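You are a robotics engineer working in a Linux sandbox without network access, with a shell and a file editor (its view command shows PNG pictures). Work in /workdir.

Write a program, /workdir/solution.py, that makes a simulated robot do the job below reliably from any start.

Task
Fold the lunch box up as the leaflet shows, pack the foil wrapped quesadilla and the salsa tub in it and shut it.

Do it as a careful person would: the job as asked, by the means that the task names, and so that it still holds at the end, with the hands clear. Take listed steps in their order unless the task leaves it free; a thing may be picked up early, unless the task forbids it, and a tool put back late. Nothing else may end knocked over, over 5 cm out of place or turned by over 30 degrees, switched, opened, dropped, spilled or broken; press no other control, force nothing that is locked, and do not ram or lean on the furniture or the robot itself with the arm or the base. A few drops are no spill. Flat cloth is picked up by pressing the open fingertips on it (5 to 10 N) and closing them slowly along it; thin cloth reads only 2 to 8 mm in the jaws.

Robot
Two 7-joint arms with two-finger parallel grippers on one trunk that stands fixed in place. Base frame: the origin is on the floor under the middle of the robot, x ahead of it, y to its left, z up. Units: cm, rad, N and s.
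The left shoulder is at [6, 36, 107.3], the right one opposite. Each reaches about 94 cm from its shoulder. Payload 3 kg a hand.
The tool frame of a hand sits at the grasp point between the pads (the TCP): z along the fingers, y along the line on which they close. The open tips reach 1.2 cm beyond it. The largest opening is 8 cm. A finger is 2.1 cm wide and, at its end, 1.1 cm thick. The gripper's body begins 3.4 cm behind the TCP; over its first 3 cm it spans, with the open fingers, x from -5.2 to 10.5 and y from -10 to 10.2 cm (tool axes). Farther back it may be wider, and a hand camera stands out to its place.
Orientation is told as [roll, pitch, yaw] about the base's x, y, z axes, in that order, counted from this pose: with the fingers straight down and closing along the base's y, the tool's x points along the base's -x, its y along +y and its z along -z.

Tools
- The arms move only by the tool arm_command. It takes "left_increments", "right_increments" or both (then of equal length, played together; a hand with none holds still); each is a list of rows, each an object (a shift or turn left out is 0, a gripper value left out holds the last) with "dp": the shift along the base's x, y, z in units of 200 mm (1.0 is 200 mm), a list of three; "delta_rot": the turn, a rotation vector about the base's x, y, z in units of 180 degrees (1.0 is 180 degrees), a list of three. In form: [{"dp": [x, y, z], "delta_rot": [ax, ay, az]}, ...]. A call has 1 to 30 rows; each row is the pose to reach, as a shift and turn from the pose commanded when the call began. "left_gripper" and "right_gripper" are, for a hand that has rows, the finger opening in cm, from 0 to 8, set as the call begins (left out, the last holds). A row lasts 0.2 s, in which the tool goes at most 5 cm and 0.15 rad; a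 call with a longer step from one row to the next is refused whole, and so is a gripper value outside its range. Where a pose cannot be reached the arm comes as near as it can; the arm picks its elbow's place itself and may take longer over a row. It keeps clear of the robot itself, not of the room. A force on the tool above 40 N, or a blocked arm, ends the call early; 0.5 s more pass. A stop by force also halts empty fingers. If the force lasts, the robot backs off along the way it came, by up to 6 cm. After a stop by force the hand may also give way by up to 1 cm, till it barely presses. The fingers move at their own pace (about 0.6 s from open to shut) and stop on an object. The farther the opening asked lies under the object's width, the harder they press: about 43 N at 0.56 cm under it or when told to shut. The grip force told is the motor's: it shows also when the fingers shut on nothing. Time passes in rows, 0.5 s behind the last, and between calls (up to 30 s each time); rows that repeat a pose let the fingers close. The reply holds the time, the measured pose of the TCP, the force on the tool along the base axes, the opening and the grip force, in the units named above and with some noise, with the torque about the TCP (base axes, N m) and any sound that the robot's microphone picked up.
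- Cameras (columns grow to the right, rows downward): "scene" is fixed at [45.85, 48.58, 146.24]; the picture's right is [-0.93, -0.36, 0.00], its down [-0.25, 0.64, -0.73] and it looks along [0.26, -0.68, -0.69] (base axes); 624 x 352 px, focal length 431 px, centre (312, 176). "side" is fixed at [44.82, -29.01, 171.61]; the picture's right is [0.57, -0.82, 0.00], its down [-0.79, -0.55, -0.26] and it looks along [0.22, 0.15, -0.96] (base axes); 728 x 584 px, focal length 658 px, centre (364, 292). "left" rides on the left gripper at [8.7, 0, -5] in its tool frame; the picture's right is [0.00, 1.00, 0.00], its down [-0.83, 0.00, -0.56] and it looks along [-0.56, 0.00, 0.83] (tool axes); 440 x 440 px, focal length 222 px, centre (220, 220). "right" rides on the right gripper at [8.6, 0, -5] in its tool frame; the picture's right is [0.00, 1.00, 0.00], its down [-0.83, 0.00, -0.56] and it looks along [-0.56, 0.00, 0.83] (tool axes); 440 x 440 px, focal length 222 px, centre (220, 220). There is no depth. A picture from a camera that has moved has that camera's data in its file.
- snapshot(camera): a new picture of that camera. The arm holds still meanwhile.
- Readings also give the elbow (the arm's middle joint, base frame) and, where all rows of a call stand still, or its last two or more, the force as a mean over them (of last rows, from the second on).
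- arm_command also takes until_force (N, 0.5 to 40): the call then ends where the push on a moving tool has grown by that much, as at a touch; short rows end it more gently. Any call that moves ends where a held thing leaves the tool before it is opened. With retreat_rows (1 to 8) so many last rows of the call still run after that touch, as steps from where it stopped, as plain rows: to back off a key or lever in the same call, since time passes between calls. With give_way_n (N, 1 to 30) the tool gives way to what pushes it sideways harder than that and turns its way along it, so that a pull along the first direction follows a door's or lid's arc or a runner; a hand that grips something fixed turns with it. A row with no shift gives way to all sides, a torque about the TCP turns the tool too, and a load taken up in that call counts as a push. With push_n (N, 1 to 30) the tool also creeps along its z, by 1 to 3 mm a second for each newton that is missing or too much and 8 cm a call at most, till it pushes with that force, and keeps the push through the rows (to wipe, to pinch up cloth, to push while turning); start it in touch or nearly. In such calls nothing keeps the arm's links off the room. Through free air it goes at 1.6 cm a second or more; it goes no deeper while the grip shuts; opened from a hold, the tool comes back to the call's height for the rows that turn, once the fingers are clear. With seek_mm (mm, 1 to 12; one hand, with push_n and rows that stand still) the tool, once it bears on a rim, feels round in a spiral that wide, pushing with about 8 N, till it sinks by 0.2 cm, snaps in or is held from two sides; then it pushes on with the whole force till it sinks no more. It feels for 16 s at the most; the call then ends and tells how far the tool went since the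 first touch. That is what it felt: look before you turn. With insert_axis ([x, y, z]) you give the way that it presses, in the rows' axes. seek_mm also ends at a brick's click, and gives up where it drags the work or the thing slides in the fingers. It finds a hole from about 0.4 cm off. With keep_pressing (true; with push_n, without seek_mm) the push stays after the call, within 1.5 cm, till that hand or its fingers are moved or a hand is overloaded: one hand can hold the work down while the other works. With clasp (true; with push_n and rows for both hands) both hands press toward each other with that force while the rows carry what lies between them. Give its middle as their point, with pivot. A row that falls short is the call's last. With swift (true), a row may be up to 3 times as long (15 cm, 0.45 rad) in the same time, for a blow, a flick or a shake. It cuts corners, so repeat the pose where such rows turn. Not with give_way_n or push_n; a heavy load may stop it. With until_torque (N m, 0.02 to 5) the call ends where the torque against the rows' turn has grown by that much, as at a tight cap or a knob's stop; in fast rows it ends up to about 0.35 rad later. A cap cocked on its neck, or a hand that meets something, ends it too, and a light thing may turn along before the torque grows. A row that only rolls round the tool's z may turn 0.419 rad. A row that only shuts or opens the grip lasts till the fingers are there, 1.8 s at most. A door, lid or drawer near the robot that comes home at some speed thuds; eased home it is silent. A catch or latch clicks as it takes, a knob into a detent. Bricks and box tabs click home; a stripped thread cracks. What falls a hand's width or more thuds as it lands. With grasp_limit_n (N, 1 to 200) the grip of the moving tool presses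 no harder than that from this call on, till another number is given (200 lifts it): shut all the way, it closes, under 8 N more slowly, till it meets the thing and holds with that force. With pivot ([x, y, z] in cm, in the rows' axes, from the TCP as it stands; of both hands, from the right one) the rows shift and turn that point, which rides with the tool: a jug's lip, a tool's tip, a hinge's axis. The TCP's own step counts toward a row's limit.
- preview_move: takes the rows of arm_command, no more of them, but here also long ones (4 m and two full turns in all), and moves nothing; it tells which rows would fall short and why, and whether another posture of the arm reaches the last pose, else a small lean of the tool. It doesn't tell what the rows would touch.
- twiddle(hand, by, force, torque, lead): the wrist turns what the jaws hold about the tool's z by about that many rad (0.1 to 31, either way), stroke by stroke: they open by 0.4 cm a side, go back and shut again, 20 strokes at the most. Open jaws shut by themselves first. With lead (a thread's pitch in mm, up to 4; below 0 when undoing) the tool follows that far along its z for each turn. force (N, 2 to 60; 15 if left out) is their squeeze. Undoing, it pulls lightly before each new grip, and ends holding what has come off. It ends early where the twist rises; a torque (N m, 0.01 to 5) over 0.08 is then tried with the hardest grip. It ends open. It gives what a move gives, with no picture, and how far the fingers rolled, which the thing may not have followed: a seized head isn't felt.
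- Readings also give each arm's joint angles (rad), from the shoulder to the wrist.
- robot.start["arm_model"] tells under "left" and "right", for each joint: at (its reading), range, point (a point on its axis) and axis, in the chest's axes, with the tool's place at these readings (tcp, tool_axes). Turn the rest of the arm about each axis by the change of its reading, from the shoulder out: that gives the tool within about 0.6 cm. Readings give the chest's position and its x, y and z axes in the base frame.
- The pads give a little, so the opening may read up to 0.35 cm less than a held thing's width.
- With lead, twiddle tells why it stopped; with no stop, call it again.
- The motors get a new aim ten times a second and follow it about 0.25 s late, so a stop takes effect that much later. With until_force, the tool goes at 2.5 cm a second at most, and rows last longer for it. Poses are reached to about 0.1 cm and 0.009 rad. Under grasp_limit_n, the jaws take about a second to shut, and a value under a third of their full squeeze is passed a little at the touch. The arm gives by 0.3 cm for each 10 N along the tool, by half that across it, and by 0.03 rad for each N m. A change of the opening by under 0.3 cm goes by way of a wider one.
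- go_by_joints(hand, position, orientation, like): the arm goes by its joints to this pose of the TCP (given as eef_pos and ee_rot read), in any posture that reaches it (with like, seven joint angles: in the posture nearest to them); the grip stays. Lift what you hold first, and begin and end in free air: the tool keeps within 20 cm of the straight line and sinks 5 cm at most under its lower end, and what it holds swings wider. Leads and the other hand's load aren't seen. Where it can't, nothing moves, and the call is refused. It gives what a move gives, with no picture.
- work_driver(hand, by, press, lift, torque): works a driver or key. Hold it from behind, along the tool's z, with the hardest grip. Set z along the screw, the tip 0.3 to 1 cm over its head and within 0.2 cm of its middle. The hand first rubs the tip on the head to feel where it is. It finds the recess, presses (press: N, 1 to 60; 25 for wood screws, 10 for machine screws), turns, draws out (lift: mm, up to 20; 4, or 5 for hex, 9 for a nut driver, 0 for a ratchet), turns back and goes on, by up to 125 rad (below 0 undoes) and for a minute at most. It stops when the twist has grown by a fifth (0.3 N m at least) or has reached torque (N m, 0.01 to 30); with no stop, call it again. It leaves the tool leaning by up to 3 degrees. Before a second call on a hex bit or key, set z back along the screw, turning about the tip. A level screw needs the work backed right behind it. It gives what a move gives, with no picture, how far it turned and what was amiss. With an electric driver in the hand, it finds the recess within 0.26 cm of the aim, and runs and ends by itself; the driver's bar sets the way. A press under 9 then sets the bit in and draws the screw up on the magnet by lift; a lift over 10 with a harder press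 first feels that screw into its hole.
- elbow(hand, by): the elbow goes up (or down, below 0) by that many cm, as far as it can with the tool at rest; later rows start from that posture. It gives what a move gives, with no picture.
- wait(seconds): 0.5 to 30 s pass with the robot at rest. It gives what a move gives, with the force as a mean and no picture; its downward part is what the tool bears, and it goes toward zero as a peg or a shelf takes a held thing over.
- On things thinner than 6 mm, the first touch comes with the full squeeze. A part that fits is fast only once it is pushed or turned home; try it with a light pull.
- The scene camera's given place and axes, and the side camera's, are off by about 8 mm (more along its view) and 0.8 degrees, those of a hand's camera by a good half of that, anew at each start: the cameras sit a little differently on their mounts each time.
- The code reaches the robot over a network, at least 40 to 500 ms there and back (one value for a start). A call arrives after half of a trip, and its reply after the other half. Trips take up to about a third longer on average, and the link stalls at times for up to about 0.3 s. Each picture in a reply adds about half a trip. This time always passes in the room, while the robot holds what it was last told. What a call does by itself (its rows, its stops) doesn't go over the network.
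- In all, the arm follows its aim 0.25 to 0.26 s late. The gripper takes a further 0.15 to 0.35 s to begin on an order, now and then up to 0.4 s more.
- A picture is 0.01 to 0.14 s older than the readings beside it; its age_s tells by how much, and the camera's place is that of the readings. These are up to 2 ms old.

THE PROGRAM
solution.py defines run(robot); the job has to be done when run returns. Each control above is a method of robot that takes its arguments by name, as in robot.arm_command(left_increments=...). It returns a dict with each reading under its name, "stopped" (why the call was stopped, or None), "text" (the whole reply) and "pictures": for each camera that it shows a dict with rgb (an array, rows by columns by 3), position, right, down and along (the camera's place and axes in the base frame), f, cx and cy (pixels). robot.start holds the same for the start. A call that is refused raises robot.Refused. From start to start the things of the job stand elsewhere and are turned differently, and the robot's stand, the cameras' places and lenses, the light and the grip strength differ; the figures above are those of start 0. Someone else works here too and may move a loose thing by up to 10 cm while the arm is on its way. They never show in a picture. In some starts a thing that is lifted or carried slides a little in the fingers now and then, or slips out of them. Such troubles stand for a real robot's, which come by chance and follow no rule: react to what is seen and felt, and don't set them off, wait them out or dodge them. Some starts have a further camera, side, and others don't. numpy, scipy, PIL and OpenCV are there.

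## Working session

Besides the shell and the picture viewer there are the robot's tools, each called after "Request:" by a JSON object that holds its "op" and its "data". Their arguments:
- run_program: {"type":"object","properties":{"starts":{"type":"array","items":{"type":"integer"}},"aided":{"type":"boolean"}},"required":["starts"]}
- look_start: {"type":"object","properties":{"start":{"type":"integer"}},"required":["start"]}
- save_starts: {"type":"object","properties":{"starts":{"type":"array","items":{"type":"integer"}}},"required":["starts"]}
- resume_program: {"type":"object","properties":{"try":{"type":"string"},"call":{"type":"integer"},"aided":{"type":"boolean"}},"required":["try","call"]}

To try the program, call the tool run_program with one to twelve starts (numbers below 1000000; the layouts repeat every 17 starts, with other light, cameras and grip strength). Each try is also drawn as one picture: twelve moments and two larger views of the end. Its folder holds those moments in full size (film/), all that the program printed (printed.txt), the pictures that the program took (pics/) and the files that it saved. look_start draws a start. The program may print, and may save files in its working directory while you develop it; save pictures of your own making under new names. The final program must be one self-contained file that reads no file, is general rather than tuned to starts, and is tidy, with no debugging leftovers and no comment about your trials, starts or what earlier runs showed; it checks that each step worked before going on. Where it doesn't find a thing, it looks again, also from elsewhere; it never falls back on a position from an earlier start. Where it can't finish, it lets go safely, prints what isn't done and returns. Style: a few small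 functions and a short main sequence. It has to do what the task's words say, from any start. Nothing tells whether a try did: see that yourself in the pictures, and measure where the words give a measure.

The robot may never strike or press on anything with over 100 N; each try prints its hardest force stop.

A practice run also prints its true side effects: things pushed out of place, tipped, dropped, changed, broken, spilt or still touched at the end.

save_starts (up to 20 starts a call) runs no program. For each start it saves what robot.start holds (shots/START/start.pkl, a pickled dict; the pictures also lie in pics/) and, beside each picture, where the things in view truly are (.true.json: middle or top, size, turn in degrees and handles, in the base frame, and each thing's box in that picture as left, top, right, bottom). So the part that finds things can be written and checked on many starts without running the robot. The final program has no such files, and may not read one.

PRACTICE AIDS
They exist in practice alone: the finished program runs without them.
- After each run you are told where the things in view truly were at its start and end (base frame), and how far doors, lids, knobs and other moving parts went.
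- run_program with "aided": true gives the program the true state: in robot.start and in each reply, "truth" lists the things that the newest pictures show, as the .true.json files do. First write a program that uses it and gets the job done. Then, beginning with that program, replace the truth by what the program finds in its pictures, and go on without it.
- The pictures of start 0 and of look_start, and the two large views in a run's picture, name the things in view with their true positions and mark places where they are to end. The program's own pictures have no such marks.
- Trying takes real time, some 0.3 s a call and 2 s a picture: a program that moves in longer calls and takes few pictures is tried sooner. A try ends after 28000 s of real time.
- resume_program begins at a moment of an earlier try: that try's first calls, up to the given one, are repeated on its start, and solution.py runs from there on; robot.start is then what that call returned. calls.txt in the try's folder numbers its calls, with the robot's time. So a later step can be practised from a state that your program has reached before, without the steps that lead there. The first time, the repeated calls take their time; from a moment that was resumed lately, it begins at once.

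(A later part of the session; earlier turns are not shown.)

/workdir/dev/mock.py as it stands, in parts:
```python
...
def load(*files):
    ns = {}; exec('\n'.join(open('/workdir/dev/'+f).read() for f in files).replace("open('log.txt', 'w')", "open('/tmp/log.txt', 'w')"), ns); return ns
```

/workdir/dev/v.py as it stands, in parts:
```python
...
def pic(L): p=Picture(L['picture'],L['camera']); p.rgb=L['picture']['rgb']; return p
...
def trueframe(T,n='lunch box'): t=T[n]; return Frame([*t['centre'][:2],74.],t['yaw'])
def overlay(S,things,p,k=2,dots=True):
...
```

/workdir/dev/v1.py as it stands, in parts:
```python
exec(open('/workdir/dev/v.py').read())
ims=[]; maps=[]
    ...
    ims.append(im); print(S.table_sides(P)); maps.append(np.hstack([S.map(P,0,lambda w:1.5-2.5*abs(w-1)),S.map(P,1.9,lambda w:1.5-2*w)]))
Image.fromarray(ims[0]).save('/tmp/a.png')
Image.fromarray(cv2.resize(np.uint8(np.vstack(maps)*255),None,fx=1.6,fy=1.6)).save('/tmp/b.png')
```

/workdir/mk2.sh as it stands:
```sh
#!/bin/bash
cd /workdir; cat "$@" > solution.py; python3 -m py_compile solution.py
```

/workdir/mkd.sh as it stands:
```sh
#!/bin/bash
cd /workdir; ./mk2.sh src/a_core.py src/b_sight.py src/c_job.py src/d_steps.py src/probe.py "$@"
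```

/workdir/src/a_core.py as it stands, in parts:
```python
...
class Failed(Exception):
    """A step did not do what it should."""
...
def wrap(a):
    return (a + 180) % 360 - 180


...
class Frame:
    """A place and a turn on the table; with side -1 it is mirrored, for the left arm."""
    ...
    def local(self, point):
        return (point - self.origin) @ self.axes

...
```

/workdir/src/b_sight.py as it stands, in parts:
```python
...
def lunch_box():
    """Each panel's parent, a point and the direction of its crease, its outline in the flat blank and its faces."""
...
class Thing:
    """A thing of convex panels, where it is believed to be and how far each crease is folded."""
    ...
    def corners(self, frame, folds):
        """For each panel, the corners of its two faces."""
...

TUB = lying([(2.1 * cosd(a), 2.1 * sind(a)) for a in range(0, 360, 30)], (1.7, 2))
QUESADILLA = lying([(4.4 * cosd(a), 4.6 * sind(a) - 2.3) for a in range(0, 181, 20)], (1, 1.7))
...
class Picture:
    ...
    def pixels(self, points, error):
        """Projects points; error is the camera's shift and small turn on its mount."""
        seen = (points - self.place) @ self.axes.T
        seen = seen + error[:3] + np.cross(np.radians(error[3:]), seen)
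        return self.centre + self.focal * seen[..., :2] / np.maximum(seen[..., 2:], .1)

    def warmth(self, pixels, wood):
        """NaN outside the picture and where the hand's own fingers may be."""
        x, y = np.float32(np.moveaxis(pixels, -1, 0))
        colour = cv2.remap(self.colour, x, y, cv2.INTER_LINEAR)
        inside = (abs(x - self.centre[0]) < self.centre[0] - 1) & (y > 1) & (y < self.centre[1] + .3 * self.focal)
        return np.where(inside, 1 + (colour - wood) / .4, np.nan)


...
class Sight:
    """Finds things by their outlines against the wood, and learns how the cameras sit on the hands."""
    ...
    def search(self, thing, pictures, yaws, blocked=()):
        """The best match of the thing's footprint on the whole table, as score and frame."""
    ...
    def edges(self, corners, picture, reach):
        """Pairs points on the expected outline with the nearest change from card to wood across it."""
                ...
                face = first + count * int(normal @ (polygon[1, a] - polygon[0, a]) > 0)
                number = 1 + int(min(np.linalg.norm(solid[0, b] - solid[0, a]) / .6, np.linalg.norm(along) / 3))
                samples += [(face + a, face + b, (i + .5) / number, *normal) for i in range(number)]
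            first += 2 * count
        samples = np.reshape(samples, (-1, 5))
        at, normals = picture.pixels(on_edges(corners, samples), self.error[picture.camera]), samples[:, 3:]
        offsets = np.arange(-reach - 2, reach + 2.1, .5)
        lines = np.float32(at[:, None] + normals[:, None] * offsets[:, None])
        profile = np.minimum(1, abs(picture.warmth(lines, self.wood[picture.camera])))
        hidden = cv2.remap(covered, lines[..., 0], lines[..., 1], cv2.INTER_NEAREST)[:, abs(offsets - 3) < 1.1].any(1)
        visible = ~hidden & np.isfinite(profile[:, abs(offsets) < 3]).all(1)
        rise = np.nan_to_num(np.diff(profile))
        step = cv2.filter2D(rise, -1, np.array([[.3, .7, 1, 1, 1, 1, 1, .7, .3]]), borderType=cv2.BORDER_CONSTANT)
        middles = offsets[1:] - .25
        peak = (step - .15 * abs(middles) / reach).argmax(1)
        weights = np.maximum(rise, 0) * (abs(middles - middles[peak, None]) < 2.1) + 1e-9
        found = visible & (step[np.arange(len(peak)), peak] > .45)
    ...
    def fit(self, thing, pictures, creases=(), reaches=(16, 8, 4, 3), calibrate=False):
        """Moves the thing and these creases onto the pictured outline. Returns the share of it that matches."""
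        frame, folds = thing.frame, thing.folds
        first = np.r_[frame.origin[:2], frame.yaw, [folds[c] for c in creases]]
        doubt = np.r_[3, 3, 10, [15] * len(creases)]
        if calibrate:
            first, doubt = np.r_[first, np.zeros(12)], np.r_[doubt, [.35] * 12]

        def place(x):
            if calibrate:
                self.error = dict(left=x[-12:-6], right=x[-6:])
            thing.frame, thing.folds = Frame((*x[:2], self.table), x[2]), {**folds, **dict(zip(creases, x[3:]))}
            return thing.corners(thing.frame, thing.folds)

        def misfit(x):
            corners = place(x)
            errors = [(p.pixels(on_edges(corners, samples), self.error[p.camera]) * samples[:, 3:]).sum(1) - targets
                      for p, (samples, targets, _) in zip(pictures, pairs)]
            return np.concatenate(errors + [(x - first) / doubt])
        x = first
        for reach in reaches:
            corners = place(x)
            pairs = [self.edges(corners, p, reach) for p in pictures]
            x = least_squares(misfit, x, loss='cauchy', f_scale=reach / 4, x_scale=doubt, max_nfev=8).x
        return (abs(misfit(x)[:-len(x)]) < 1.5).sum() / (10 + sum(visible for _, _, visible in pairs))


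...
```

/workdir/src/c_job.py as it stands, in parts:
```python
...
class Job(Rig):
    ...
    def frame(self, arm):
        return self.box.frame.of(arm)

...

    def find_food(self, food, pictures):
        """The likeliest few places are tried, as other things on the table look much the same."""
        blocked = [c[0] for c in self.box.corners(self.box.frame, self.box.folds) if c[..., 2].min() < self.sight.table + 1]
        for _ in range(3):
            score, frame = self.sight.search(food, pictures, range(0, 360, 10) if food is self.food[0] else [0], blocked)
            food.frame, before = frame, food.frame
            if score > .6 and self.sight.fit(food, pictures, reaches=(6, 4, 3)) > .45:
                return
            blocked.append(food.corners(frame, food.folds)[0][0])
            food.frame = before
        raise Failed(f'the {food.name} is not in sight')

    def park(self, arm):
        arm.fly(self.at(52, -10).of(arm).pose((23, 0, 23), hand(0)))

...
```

```bash
cd /workdir && for s in 14 0 9; do echo == $s; grep -v "^\[.*\(survey\|feel\)" runs/085_start$s/log.txt | cut -c1-200; done
```

```text
== 14
== get_bearings t 0.0
   FIT get_bearings:4 lunch box q=0.96 err [-0.04  0.02  0.  ] 0.1 prior [ 0.19 -0.06]
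   FIT get_bearings:6 lunch box q=0.96 err [-0.06 -0.07 -0.02] 0.1 prior [-0.22 -0.04]
   FIT get_bearings:9 quesadilla q=0.94 err [ 0.12 -0.03 -0.02] -0.0 prior [0.3  0.03]
   FIT get_bearings:9 salsa tub q=0.88 err [ 0.02 -0.07 -0.02] 116.0 prior [ 0.13 -0.05]
== set_aside t 36.1
[23] pick:11 l[17.8 10.4 24.1] F[0.4 -0.2 -0.7] g0.01 r[22.0 -3.2 29.2] F[-0.2 -0.6 0.4] g7.41 |  @46.9,-7.0,-74
[24] pick:11 r[27.8 -14.1 16.0] F[0.4 0.6 0.8] g7.41 |  @46.9,-7.0,-74
[25] pick:11 r[27.9 -14.1 9.9] F[-0.9 -0.1 0.5] g7.41 |  @46.9,-7.0,-74
[26] pick:12 |  @46.9,-7.0,-74
   FIT pick:12 quesadilla q=0.38 err [-0.12 -0.03 -0.02] 1.2 prior [-0.1  -0.01]
   FAILED pick:12 the quesadilla is not in sight
== 0
== get_bearings t 0.0
   FIT get_bearings:4 lunch box q=0.97 err [ 0.   -0.04  0.  ] -0.0 prior [-0.27  0.07]
   FIT get_bearings:6 lunch box q=0.97 err [ 0.   -0.04 -0.01] -0.0 prior [ 0.27 -0.07]
   FIT get_bearings:9 quesadilla q=0.93 err [-0.08  0.06 -0.01] 0.9 prior [ 0.18 -0.14]
   FIT get_bearings:9 salsa tub q=0.87 err [ 0.06 -0.02 -0.01] 77.0 prior [-0.14 -0.17]
== set_aside t 33.0
[22] pick:11 r[-0.3 -19.9 29.2] F[-0.9 0.3 0.3] g7.37 |  @60.2,-11.8,-30
[23] pick:11 l[19.5 17.4 24.2] F[0.2 -0.2 0.7] g0.00 r[0.7 -22.8 15.9] F[-0.1 -1.1 0.0] g7.37 |  @60.2,-11.8,-30
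[24] pick:11 l[19.5 17.4 24.2] F[-0.1 -0.8 0.3] g0.00 r[0.6 -22.9 10.2] F[0.4 1.1 0.0] g7.37 |  @60.2,-11.8,-30
[25] pick:12 |  @60.2,-11.8,-30
   FIT pick:12 quesadilla q=0.54 err [-0.1  -0.03 -0.01] 1.2 prior [ 0.18 -0.14]
[26] pick:15 r[0.8 -23.0 5.4] F[-0.5 -0.7 -1.1] g7.37 |  @60.2,-11.8,-30
[27] pick:16 r[0.5 -22.6 1.7] F[-0.1 -0.2 -0.4] g7.37 |  @60.2,-11.8,-30
[28] pick:16 r[0.6 -22.6 1.9] F[-0.1 -0.0 0.6] g7.37 |  @60.2,-11.8,-30
[29] pick:17 r[0.6 -22.6 1.9] F[-0.1 -0.6 -0.6] g4.44 |  @60.2,-11.8,-30
[30] pick:20 r[0.7 -22.6 9.9] F[-0.1 -0.3 -0.2] g4.44 |  @60.2,-11.8,-30
[31] set_aside:15 r[5.5 -29.8 4.0] F[0.6 -0.7 0.0] g4.44 |  @60.2,-11.8,-30
[32] put:3 r[5.5 -29.8 1.9] F[-0.4 -0.0 2.5] g4.44 |  @60.2,-11.8,-30
[33] put:3 r[5.5 -30.1 2.0] F[0.4 0.6 -0.7] g4.44 |  @60.2,-11.8,-30
[34] put:4 r[5.6 -30.1 1.9] F[-0.4 0.6 0.4] g5.06 |  @60.2,-11.8,-30
[35] put:6 r[5.7 -30.0 5.9] F[-0.5 -0.6 -0.5] g5.06 |  @60.2,-11.8,-30
[36] set_aside:17 r[5.7 -30.1 12.1] F[-0.6 -0.5 0.0] g5.06 |  @60.2,-11.8,-30
[37] set_aside:18 |  @60.2,-11.8,-30
   FIT set_aside:18 quesadilla q=0.50 err [-0.    0.04 -0.01] 1.2 prior [-0.1  0.2]
== set_aside t 57.6
[38] pick:11 l[19.5 17.4 24.2] F[-0.8 0.9 -0.1] g0.00 r[5.5 -30.1 16.1] F[0.5 -0.6 -0.5] g5.06 |  @60.2,-11.8,-30
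[39] pick:11 r[5.5 -30.1 16.2] F[-0.0 0.2 0.4] g7.38 |  @60.2,-11.8,-30
[40] pick:11 r[18.4 -16.5 16.0] F[-0.2 0.3 -0.3] g7.38 |  @60.2,-11.8,-30
[41] pick:11 r[18.4 -16.5 9.8] F[0.7 -0.3 0.0] g7.38 |  @60.2,-11.8,-30
[42] pick:12 |  @60.2,-11.8,-30
   FIT pick:12 salsa tub q=0.38 err [ 0.14 -0.16 -0.01] 78.9 prior [ 0.25 -0.26]
   FAILED pick:12 the salsa tub is not in sight
== 9
== get_bearings t 0.0
   FIT get_bearings:4 lunch box q=0.95 err [ 0.07 -0.04  0.  ] -0.4 prior [-0.14 -0.24]
   FIT get_bearings:6 lunch box q=0.95 err [ 0.07 -0.04 -0.01] -0.4 prior [ 0.24 -0.14]
   FIT get_bearings:9 quesadilla q=0.94 err [ 0.01 -0.06 -0.01] 0.4 prior [-0.02 -0.2 ]
   FIT get_bearings:9 salsa tub q=0.44 err [ -0.5  -63.17  -0.01] -174.1 prior [ -0.38 -63.39]
   FIT get_bearings:9 salsa tub q=0.91 err [ 0.04 -0.05 -0.01] -174.1 prior [-0.18 -0.22]
== set_aside t 36.3
== set_aside t 36.3
[23] pick:11 r[-10.0 22.5 29.3] F[-0.5 -0.9 0.6] g7.40 |  @46.2,-4.6,165
[24] pick:11 r[-2.3 33.3 16.0] F[0.0 1.4 -1.1] g7.40 |  @46.2,-4.6,165
[25] pick:11 r[-2.2 33.4 9.8] F[0.9 0.5 0.1] g7.40 |  @46.2,-4.6,165
[26] pick:12 |  @46.2,-4.6,165
   FIT pick:12 salsa tub q=0.41 err [ 0.21  0.07 -0.01] -175.2 prior [ 0.22 -0.18]
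   FAILED pick:12 the salsa tub is not in sight
```

```bash
cd /workdir && cat >> dev/v.py <<'E'
def case(run, n, name='lunc'):
    """sight, thing (prior), picture, look for the fit after call n"""
    pr=pickle.load(open(f'/workdir/runs/{run}/fit{n:03d}_{name}.pkl','rb')); L=pickle.load(open(f'/workdir/runs/{run}/look{n:03d}.pkl','rb'))
    S=Sight(); S.error,S.wood,S.table=pr['error'],pr['wood'],pr['table']
    t=Thing(pr['thing'],{'lunc':lunch_box(),'ques':QUESADILLA,'sals':TUB}[name]); t.frame=Frame(pr['frame'][:3],pr['frame'][3]); t.folds.update(pr['folds'])
    return S,t,pic(L),L,pr
E
cat > /tmp/t.py <<'E'
exec(open('/workdir/dev/v.py').read())
ims=[]
for run,n,name in (('085_start14',26,'ques'),('085_start0',25,'ques'),('085_start0',42,'sals'),('085_start9',26,'sals')):
    S,t,p,L,pr=case(run,n,name); q=S.fit(t,[p],reaches=(6,4,3)); s,tg,vis=S.edges(t.corners(t.frame,t.folds),p,3); print(q,len(s),vis)
    im=overlay(S,[t],p,3); c=(p.pixels(t.frame.origin+Z,S.error['right'])*3).astype(int); w=np.uint8(np.clip(1+(p.colour-S.wood['right'])/.4,0,1.5)*170); w=cv2.cvtColor(cv2.resize(w,None,fx=3,fy=3),cv2.COLOR_GRAY2RGB)
    ims.append(np.vstack([x[c[1]-170:c[1]+170,c[0]-170:c[0]+170] for x in (im,w)]))
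Image.fromarray(np.hstack(ims)).save('/tmp/a.png')
E
python3 /tmp/t.py
```

```text
0.38461538461538464 21 42
0.5384615384615384 36 42
0.38235294117647056 23 24
0.4117647058823529 19 24
```

View /tmp/a.png

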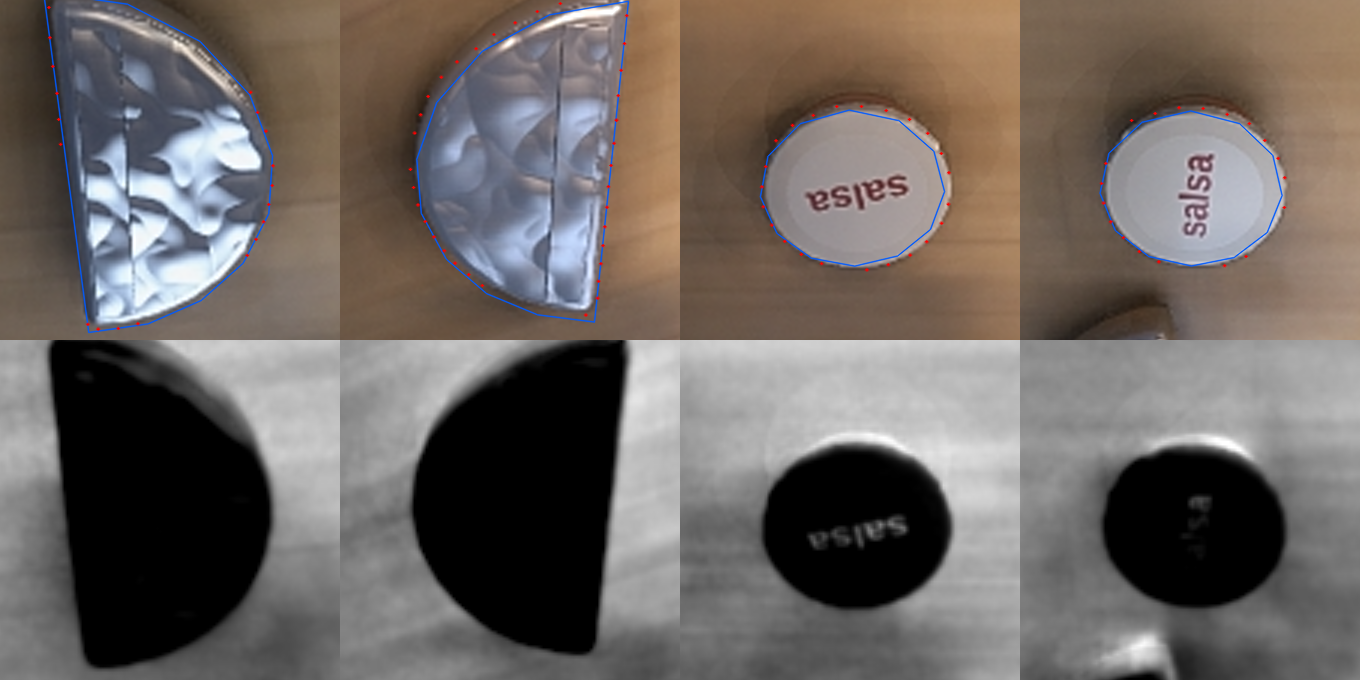

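```bash
cd /workdir && python3 - <<'E'
s=open('src/b_sight.py').read()
s=s.replace("profile = np.minimum(1, abs(picture.warmth(lines, self.wood[picture.camera])))","profile = picture.warmth(lines, self.wood[picture.camera]).clip(-.4, 1.2)")
s=s.replace("""        return (abs(misfit(x)[:-len(x)]) < 1.5).sum() / (10 + sum(visible for _, _, visible in pairs))
""","""        slack = np.repeat([1 + .15 * p.focal / np.linalg.norm(p.place - frame.origin) for p in pictures],
                          [len(samples) for samples, _, _ in pairs])
        return (abs(misfit(x)[:-len(x)]) < slack).sum() / (6 + sum(visible for _, _, visible in pairs))
""")
s=s.replace("for a in range(0, 360, 30)], (1.7, 2))","for a in range(0, 360, 20)], (1.7, 2))")
open('src/b_sight.py','w').write(s)
s=open('src/c_job.py').read()
a=s.index('    def find_food'); b=s.index('    def park')
s=s[:a]+'''    def find_food(self, food, pictures):
        """Searches all of the table that the right arm serves, except where the box is."""
        blocked = [c[0] for c in self.box.corners(self.box.frame, self.box.folds) if c[..., 2].min() < self.sight.table + 1]
        blocked.append(np.array([(0, 10), (120, 10), (120, 60), (0, 60)]))
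        yaws, before = range(0, 360, 10) if food is self.food[0] else [0], food.frame
        for _ in range(3):
            score, food.frame = self.sight.search(food, pictures, yaws, blocked)
            if score > .55 and self.sight.fit(food, pictures, reaches=(8, 5, 4)) > .45:
                return
            blocked.append(food.corners(food.frame, food.folds)[0][0])
        food.frame = before
        raise Failed(f'the {food.name} is not in sight')

'''+s[b:]
open('src/c_job.py','w').write(s)
E
cat > /tmp/t.py <<'E'
exec(open('/workdir/dev/v.py').read())
for run,n,name in (('085_start14',26,'ques'),('085_start0',25,'ques'),('085_start0',42,'sals'),('085_start9',26,'sals')):
    S,t,p,L,pr=case(run,n,name); sc=S.search(t,[p],range(0,360,10))[0]; q=S.fit(t,[p],reaches=(8,5,4)); T=trueframe(L['truth'],'salsa tub' if name=='sals' else 'foil wrapped quesadilla'); print(sc,q,T.local(t.frame.origin),wrap(t.frame.yaw-T.yaw))
    o=Thing('o',TUB if name=='ques' else QUESADILLA); sc,o.frame=S.search(o,[p],range(0,360,10)); print('   other',sc,S.fit(o,[p],reaches=(8,5,4)),T.local(o.frame.origin))
E
python3 /tmp/t.py; ./mkd.sh
```

```text
0.7532397 0.7291666666666666 [-0.17 -0.04 -0.02] 0.3905828075651243
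   other 0.57389325 0.40540540540540543 [ 5.11 12.7  -0.02]
0.78850013 0.8125 [ 0.08  0.   -0.01] 0.8169458048373883
   other 0.57855695 0.42105263157894735 [-7.38 18.75 -0.01]
0.7911777 0.8571428571428571 [ 0.04 -0.12 -0.01] 77.18404268261799
   other 0.67915106 0.3870967741935484 [-11.89   0.15  -0.01]
0.7283546 0.8571428571428571 [ 0.2   0.01 -0.01] -174.41404294119152
   other 0.760033 0.16666666666666666 [-5.41 15.81 -0.01]
```

```bash
cd /workdir && sed -i 's/reaches=(8, 5, 4)) > .45/reaches=(8, 5, 4)) > .55/' src/c_job.py && ./mkd.sh
```

```text
(no output)
```

Request:
{"op": "run_program", "data": {"starts": [14,0,9], "aided": true}}

```text
start 14: the program ran to its end; ended at 328 s after 183 calls; force stops 1, the hardest at 40 N; side effects: lunch front is still touched; picture: runs/086_start14/film.png
truly, at the start (base frame, cm): lunch box middle [46.8, -7.0, 74.1], turned -74.0 degrees; foil wrapped quesadilla middle [40.9, -37.6, 74.8], turned -6.0 degrees; lunch box inside top [47.2, -6.9, 74.3], turned -74.0 degrees; salsa tub middle [51.3, -33.1, 75.0], turned -116.0 degrees; lunch box left wall top middle [43.0, 6.3, 74.1], turned to 0.0 degrees (shut 90.0, open 0.0); lunch box left outer wall middle [43.8, 3.5, 74.1], turned to -0.0 degrees (shut 90.0, open 0.0); lunch box left inner wall middle [42.2, 9.0, 74.1], turned to 0.0 degrees (shut 90.0, open 0.0); lunch box left front ear middle [36.6, 0.8, 74.1], turned to -0.0 degrees (shut 90.0, open 0.0); lunch box right inner wall middle [51.4, -22.9, 74.1], turned to 0.0 degrees (shut 90.0, open 0.0); lunch box left back ear middle [51.3, 5.0, 74.1], turned to 0.0 degrees (shut 90.0, open 0.0); lunch box right wall top middle [50.7, -20.2, 74.1], turned to 0.0 degrees (shut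 90.0, open 0.0); lunch box right front ear middle [42.3, -19.0, 74.1], turned to -0.0 degrees (shut 90.0, open 0.0); lunch box front wall middle [39.4, -9.1, 74.1], turned to 0.0 degrees (shut 90.0, open 0.0); green lid middle [41.8, 21.2, 75.2], turned 90.0 degrees; lunch box right outer wall middle [49.9, -17.4, 74.1], turned to -0.0 degrees (shut 90.0, open 0.0); lunch box back wall middle [54.3, -4.8, 74.1], turned to -0.0 degrees (shut 90.0, open 0.0)
truly, at the end (base frame, cm): lunch box middle [53.2, -10.1, 74.2], turned -90.0 degrees; foil wrapped quesadilla middle [50.2, -43.1, 74.8], turned 0.0 degrees; lunch box inside top [53.6, -10.1, 74.3], turned -90.0 degrees; salsa tub middle [31.8, -43.0, 75.0], turned -117.0 degrees; lunch box left front ear middle [47.6, 0.2, 76.6], turned to 0.0 degrees (shut 90.0, open 0.0); lunch box front wall middle [47.6, -10.1, 76.7], turned to 80.6 degrees (shut 90.0, open 0.0); lunch box left outer wall middle [53.2, 0.8, 74.2], turned to 0.6 degrees (shut 90.0, open 0.0); lunch box left wall top middle [53.2, 3.7, 74.2], turned to -0.1 degrees (shut 90.0, open 0.0); lunch box left inner wall middle [53.2, 6.5, 74.2], turned to 0.1 degrees (shut 90.0, open 0.0); lunch box left back ear middle [59.8, 0.2, 76.2], turned to -1.1 degrees (shut 90.0, open 0.0); lunch box back wall middle [59.8, -10.1, 76.4], turned to 59.2 degrees (shut 90.0, open 0.0); lunch box right front ear middle [49.8, -18.6, 76.9], turned to 76.9 degrees (shut 90.0, open 0.0); lunch box left lid wing middle [63.8, -1.0, 83.0], turned to 0.1 degrees (shut 90.0, open 0.0); lunch box right back ear middle [57.8, -18.8, 77.3], turned to 72.1 degrees (shut 90.0, open 0.0); lunch box lid middle [63.7, -10.1, 82.9], turned to -0.1 degrees (shut 90.0, open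 0.0); lunch box right outer wall middle [53.2, -21.0, 74.2], turned to 0.0 degrees (shut 90.0, open 0.0)
truly, parts that move: lunch box left wall top turns from 90 (shut) to 0 (open) degrees: 0 at the start, -0.2 to 0.3 on the way, -0.1 at the end; lunch box left outer wall turns from 90 (shut) to 0 (open) degrees: -0 at the start, -0.2 to 0.6 on the way, 0.6 at the end; lunch box left inner wall turns from 90 (shut) to 0 (open) degrees: 0 at the start, 0 to 0.3 on the way, 0.1 at the end; lunch box left front ear turns from 90 (shut) to 0 (open) degrees: -0 at the start, -0 to -0 on the way, 0 at the end; lunch box right inner wall turns from 90 (shut) to 0 (open) degrees: 0 at the start, 0 to 0 on the way, 0 at the end; lunch box left back ear turns from 90 (shut) to 0 (open) degrees: 0 at the start, -2.9 to 0.1 on the way, -1.1 at the end; lunch box right wall top turns from 90 (shut) to 0 (open) degrees: 0 at the start, 0 to 0.2 on the way, 0.2 at the end; lunch box right front ear turns from 90 (shut) to 0 (open) degrees: -0 at the start, -0 to 147.4 on the way, 76.9 at the end
Stopped: stopped in row 2 (left hand): the force on the tool passed its limit at 40 N (the readings are from after the stop); the commanded pose is now the measured one. Not done: crease right flap, fold left ears, lock right side, crease left flap, lock left side, place box, pack, pack, fold wings, shut lid

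start 0: the program ran to its end; ended at 72 s after 46 calls; force stops 0; side effects: none; picture: runs/086_start0/film.png
truly, at the start (base frame, cm): lunch box middle [60.2, -11.8, 74.1], turned -30.0 degrees; foil wrapped quesadilla middle [49.3, -31.8, 74.8], turned 155.0 degrees; lunch box inside top [60.4, -11.5, 74.3], turned -30.0 degrees; salsa tub middle [67.8, -35.3, 75.0], turned -77.0 degrees; lunch box left back ear middle [55.1, 0.0, 74.1], turned to 0.0 degrees (shut 90.0, open 0.0); lunch box left inner wall middle [45.8, -3.5, 74.1], turned to 0.0 degrees (shut 90.0, open 0.0); lunch box left wall top middle [48.2, -4.9, 74.1], turned to 0.0 degrees (shut 90.0, open 0.0); lunch box left outer wall middle [50.7, -6.4, 74.1], turned to -0.0 degrees (shut 90.0, open 0.0); lunch box left lid wing middle [60.2, 6.2, 74.1], turned to 0.0 degrees (shut 90.0, open 0.0); lunch box left front ear middle [47.4, -13.3, 74.1], turned to -0.0 degrees (shut 90.0, open 0.0); lunch box back wall middle [64.1, -5.1, 74.1], turned to -0.0 degrees (shut 90.0, open 0.0); lunch box lid middle [67.9, 1.5, 74.1], turned to -0.0 degrees (shut 90.0, open 0.0); white lid middle [48.0, 26.2, 75.2], turned 90.0 degrees; green lid middle [56.8, 26.2, 75.2], turned 90.0 degrees; lunch box tuck flap middle [71.6, 7.8, 74.1], turned to -0.0 degrees (shut 90.0, open 0.0); lunch box front wall middle [56.3, -18.5, 74.1], turned to 0.0 degrees (shut 90.0, open 0.0)
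truly, at the end (base frame, cm): lunch box middle [60.2, -11.8, 74.1], turned -30.0 degrees; foil wrapped quesadilla middle [50.0, -40.6, 74.8], turned 180.0 degrees; lunch box inside top [60.4, -11.5, 74.3], turned -30.0 degrees; salsa tub middle [60.9, -32.6, 75.0], turned -86.0 degrees; lunch box right front ear middle [65.2, -23.6, 74.1], turned to -0.0 degrees (shut 90.0, open 0.0); lunch box right inner wall middle [74.5, -20.2, 74.1], turned to 0.0 degrees (shut 90.0, open 0.0); lunch box right wall top middle [72.1, -18.7, 74.1], turned to -0.0 degrees (shut 90.0, open 0.0); lunch box right outer wall middle [69.6, -17.3, 74.1], turned to -0.0 degrees (shut 90.0, open 0.0); lunch box front wall middle [56.3, -18.5, 74.1], turned to -0.0 degrees (shut 90.0, open 0.0); lunch box right back ear middle [72.9, -10.3, 74.1], turned to 0.0 degrees (shut 90.0, open 0.0); lunch box left lid wing middle [60.2, 6.2, 74.2], turned to 0.0 degrees (shut 90.0, open 0.0); green lid middle [56.8, 26.2, 75.2], turned 90.0 degrees; lunch box left back ear middle [55.1, 0.0, 74.1], turned to -0.0 degrees (shut 90.0, open 0.0); lunch box left inner wall middle [45.8, -3.5, 74.2], turned to -0.0 degrees (shut 90.0, open 0.0); lunch box left front ear middle [47.4, -13.3, 74.1], turned to 0.0 degrees (shut 90.0, open 0.0); lunch box left wall top middle [48.2, -4.9, 74.2], turned to -0.0 degrees (shut 90.0, open 0.0)
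truly, parts that move: lunch box left back ear turns from 90 (shut) to 0 (open) degrees: 0 at the start, 0 to 0 on the way, -0 at the end; lunch box left inner wall turns from 90 (shut) to 0 (open) degrees: 0 at the start, 0 to 0 on the way, -0 at the end; lunch box left wall top turns from 90 (shut) to 0 (open) degrees: 0 at the start, 0 to 0 on the way, -0 at the end; lunch box left outer wall turns from 90 (shut) to 0 (open) degrees: -0 at the start, -0 to -0 on the way, 0 at the end; lunch box left lid wing turns from 90 (shut) to 0 (open) degrees: 0 at the start, 0 to 0 on the way, 0 at the end; lunch box left front ear turns from 90 (shut) to 0 (open) degrees: -0 at the start, -0 to -0 on the way, 0 at the end; lunch box back wall turns from 90 (shut) to 0 (open) degrees: -0 at the start, -0 to -0 on the way, -0 at the end; lunch box lid turns from 90 (shut) to 0 (open) degrees: -0 at the start, -0 to -0 on the way, 0 at the end
Stopped: the salsa tub is not in the fingers. Not done: set aside, raise front, raise back, fold right ears, crease right flap, fold left ears, lock right side, crease left flap, lock left side, place box, pack, pack, fold wings, shut lid

start 9: the program ran to its end; ended at 48 s after 29 calls; force stops 1, the hardest at 44 N; side effects: l salsa is still touched; picture: runs/086_start9/film.png
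truly, at the start (base frame, cm): lunch box middle [46.2, -4.6, 74.1], turned 165.0 degrees; foil wrapped quesadilla middle [49.2, -40.2, 74.8], turned -174.0 degrees; lunch box inside top [46.1, -5.0, 74.3], turned 165.0 degrees; salsa tub middle [39.8, -37.4, 75.0], turned 174.0 degrees; lunch box tuck flap middle [40.2, -26.5, 74.1], turned to -0.0 degrees (shut 90.0, open 0.0); lunch box lid middle [42.1, -19.5, 74.1], turned to -0.0 degrees (shut 90.0, open 0.0); lunch box left lid wing middle [50.8, -22.0, 74.1], turned to 0.0 degrees (shut 90.0, open 0.0); lunch box left front ear middle [58.2, 0.0, 74.1], turned to -0.0 degrees (shut 90.0, open 0.0); lunch box leaflet middle [82.4, -6.4, 87.3], turned -85.0 degrees; lunch box right lid wing middle [33.4, -17.2, 74.1], turned to 0.0 degrees (shut 90.0, open 0.0); lunch box left wall top middle [59.5, -8.3, 74.1], turned to 0.0 degrees (shut 90.0, open 0.0); lunch box left outer wall middle [56.7, -7.5, 74.1], turned to -0.0 degrees (shut 90.0, open 0.0); lunch box left inner wall middle [62.2, -9.0, 74.1], turned to 0.0 degrees (shut 90.0, open 0.0); lunch box front wall middle [48.3, 2.9, 74.1], turned to 0.0 degrees (shut 90.0, open 0.0); lunch box back wall middle [44.1, -12.1, 74.1], turned to -0.0 degrees (shut 90.0, open 0.0); lunch box left back ear middle [54.1, -14.7, 74.1], turned to 0.0 degrees (shut 90.0, open 0.0)
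truly, at the end (base frame, cm): lunch box middle [46.2, -4.6, 74.1], turned 165.0 degrees; foil wrapped quesadilla middle [49.2, -40.2, 74.8], turned -174.0 degrees; lunch box inside top [46.1, -5.0, 74.3], turned 165.0 degrees; salsa tub middle [41.1, -43.7, 75.1], turned 176.0 degrees; lunch box tuck flap middle [40.2, -26.5, 74.2], turned to -0.0 degrees (shut 90.0, open 0.0); lunch box lid middle [42.1, -19.5, 74.2], turned to 0.0 degrees (shut 90.0, open 0.0); lunch box left lid wing middle [50.8, -22.0, 74.2], turned to -0.0 degrees (shut 90.0, open 0.0); lunch box right lid wing middle [33.4, -17.2, 74.2], turned to -0.0 degrees (shut 90.0, open 0.0); lunch box back wall middle [44.1, -12.2, 74.1], turned to 0.0 degrees (shut 90.0, open 0.0); lunch box front wall middle [48.3, 2.9, 74.2], turned to 0.0 degrees (shut 90.0, open 0.0); lunch box left back ear middle [54.1, -14.8, 74.2], turned to 0.0 degrees (shut 90.0, open 0.0); red lid middle [55.6, 26.2, 75.2], turned 90.0 degrees; green lid middle [46.8, 26.2, 75.2], turned 90.0 degrees; lunch box left front ear middle [58.2, 0.0, 74.2], turned to 0.0 degrees (shut 90.0, open 0.0); lunch box right front ear middle [38.4, 5.5, 74.2], turned to 0.0 degrees (shut 90.0, open 0.0); lunch box right back ear middle [34.3, -9.3, 74.2], turned to 0.0 degrees (shut 90.0, open 0.0)
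truly, parts that move: lunch box tuck flap turns from 90 (shut) to 0 (open) degrees: -0 at the start, -0 to -0 on the way, -0 at the end; lunch box lid turns from 90 (shut) to 0 (open) degrees: -0 at the start, -0 to -0 on the way, 0 at the end; lunch box left lid wing turns from 90 (shut) to 0 (open) degrees: 0 at the start, 0 to 0 on the way, -0 at the end; lunch box left front ear turns from 90 (shut) to 0 (open) degrees: -0 at the start, -0 to -0 on the way, 0 at the end; lunch box right lid wing turns from 90 (shut) to 0 (open) degrees: 0 at the start, 0 to 0 on the way, -0 at the end; lunch box left wall top turns from 90 (shut) to 0 (open) degrees: 0 at the start, 0 to 0 on the way, -0 at the end; lunch box left outer wall turns from 90 (shut) to 0 (open) degrees: -0 at the start, -0 to -0 on the way, 0 at the end; lunch box left inner wall turns from 90 (shut) to 0 (open) degrees: 0 at the start, 0 to 0 on the way, -0 at the end
Stopped: stopped in row 1 (right hand): the force on the tool passed its limit at 44 N (the readings are from after the stop); the commanded pose is now the measured one. Not done: set aside, raise front, raise back, fold right ears, crease right flap, fold left ears, lock right side, crease left flap, lock left side, place box, pack, pack, fold wings, shut lid
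```

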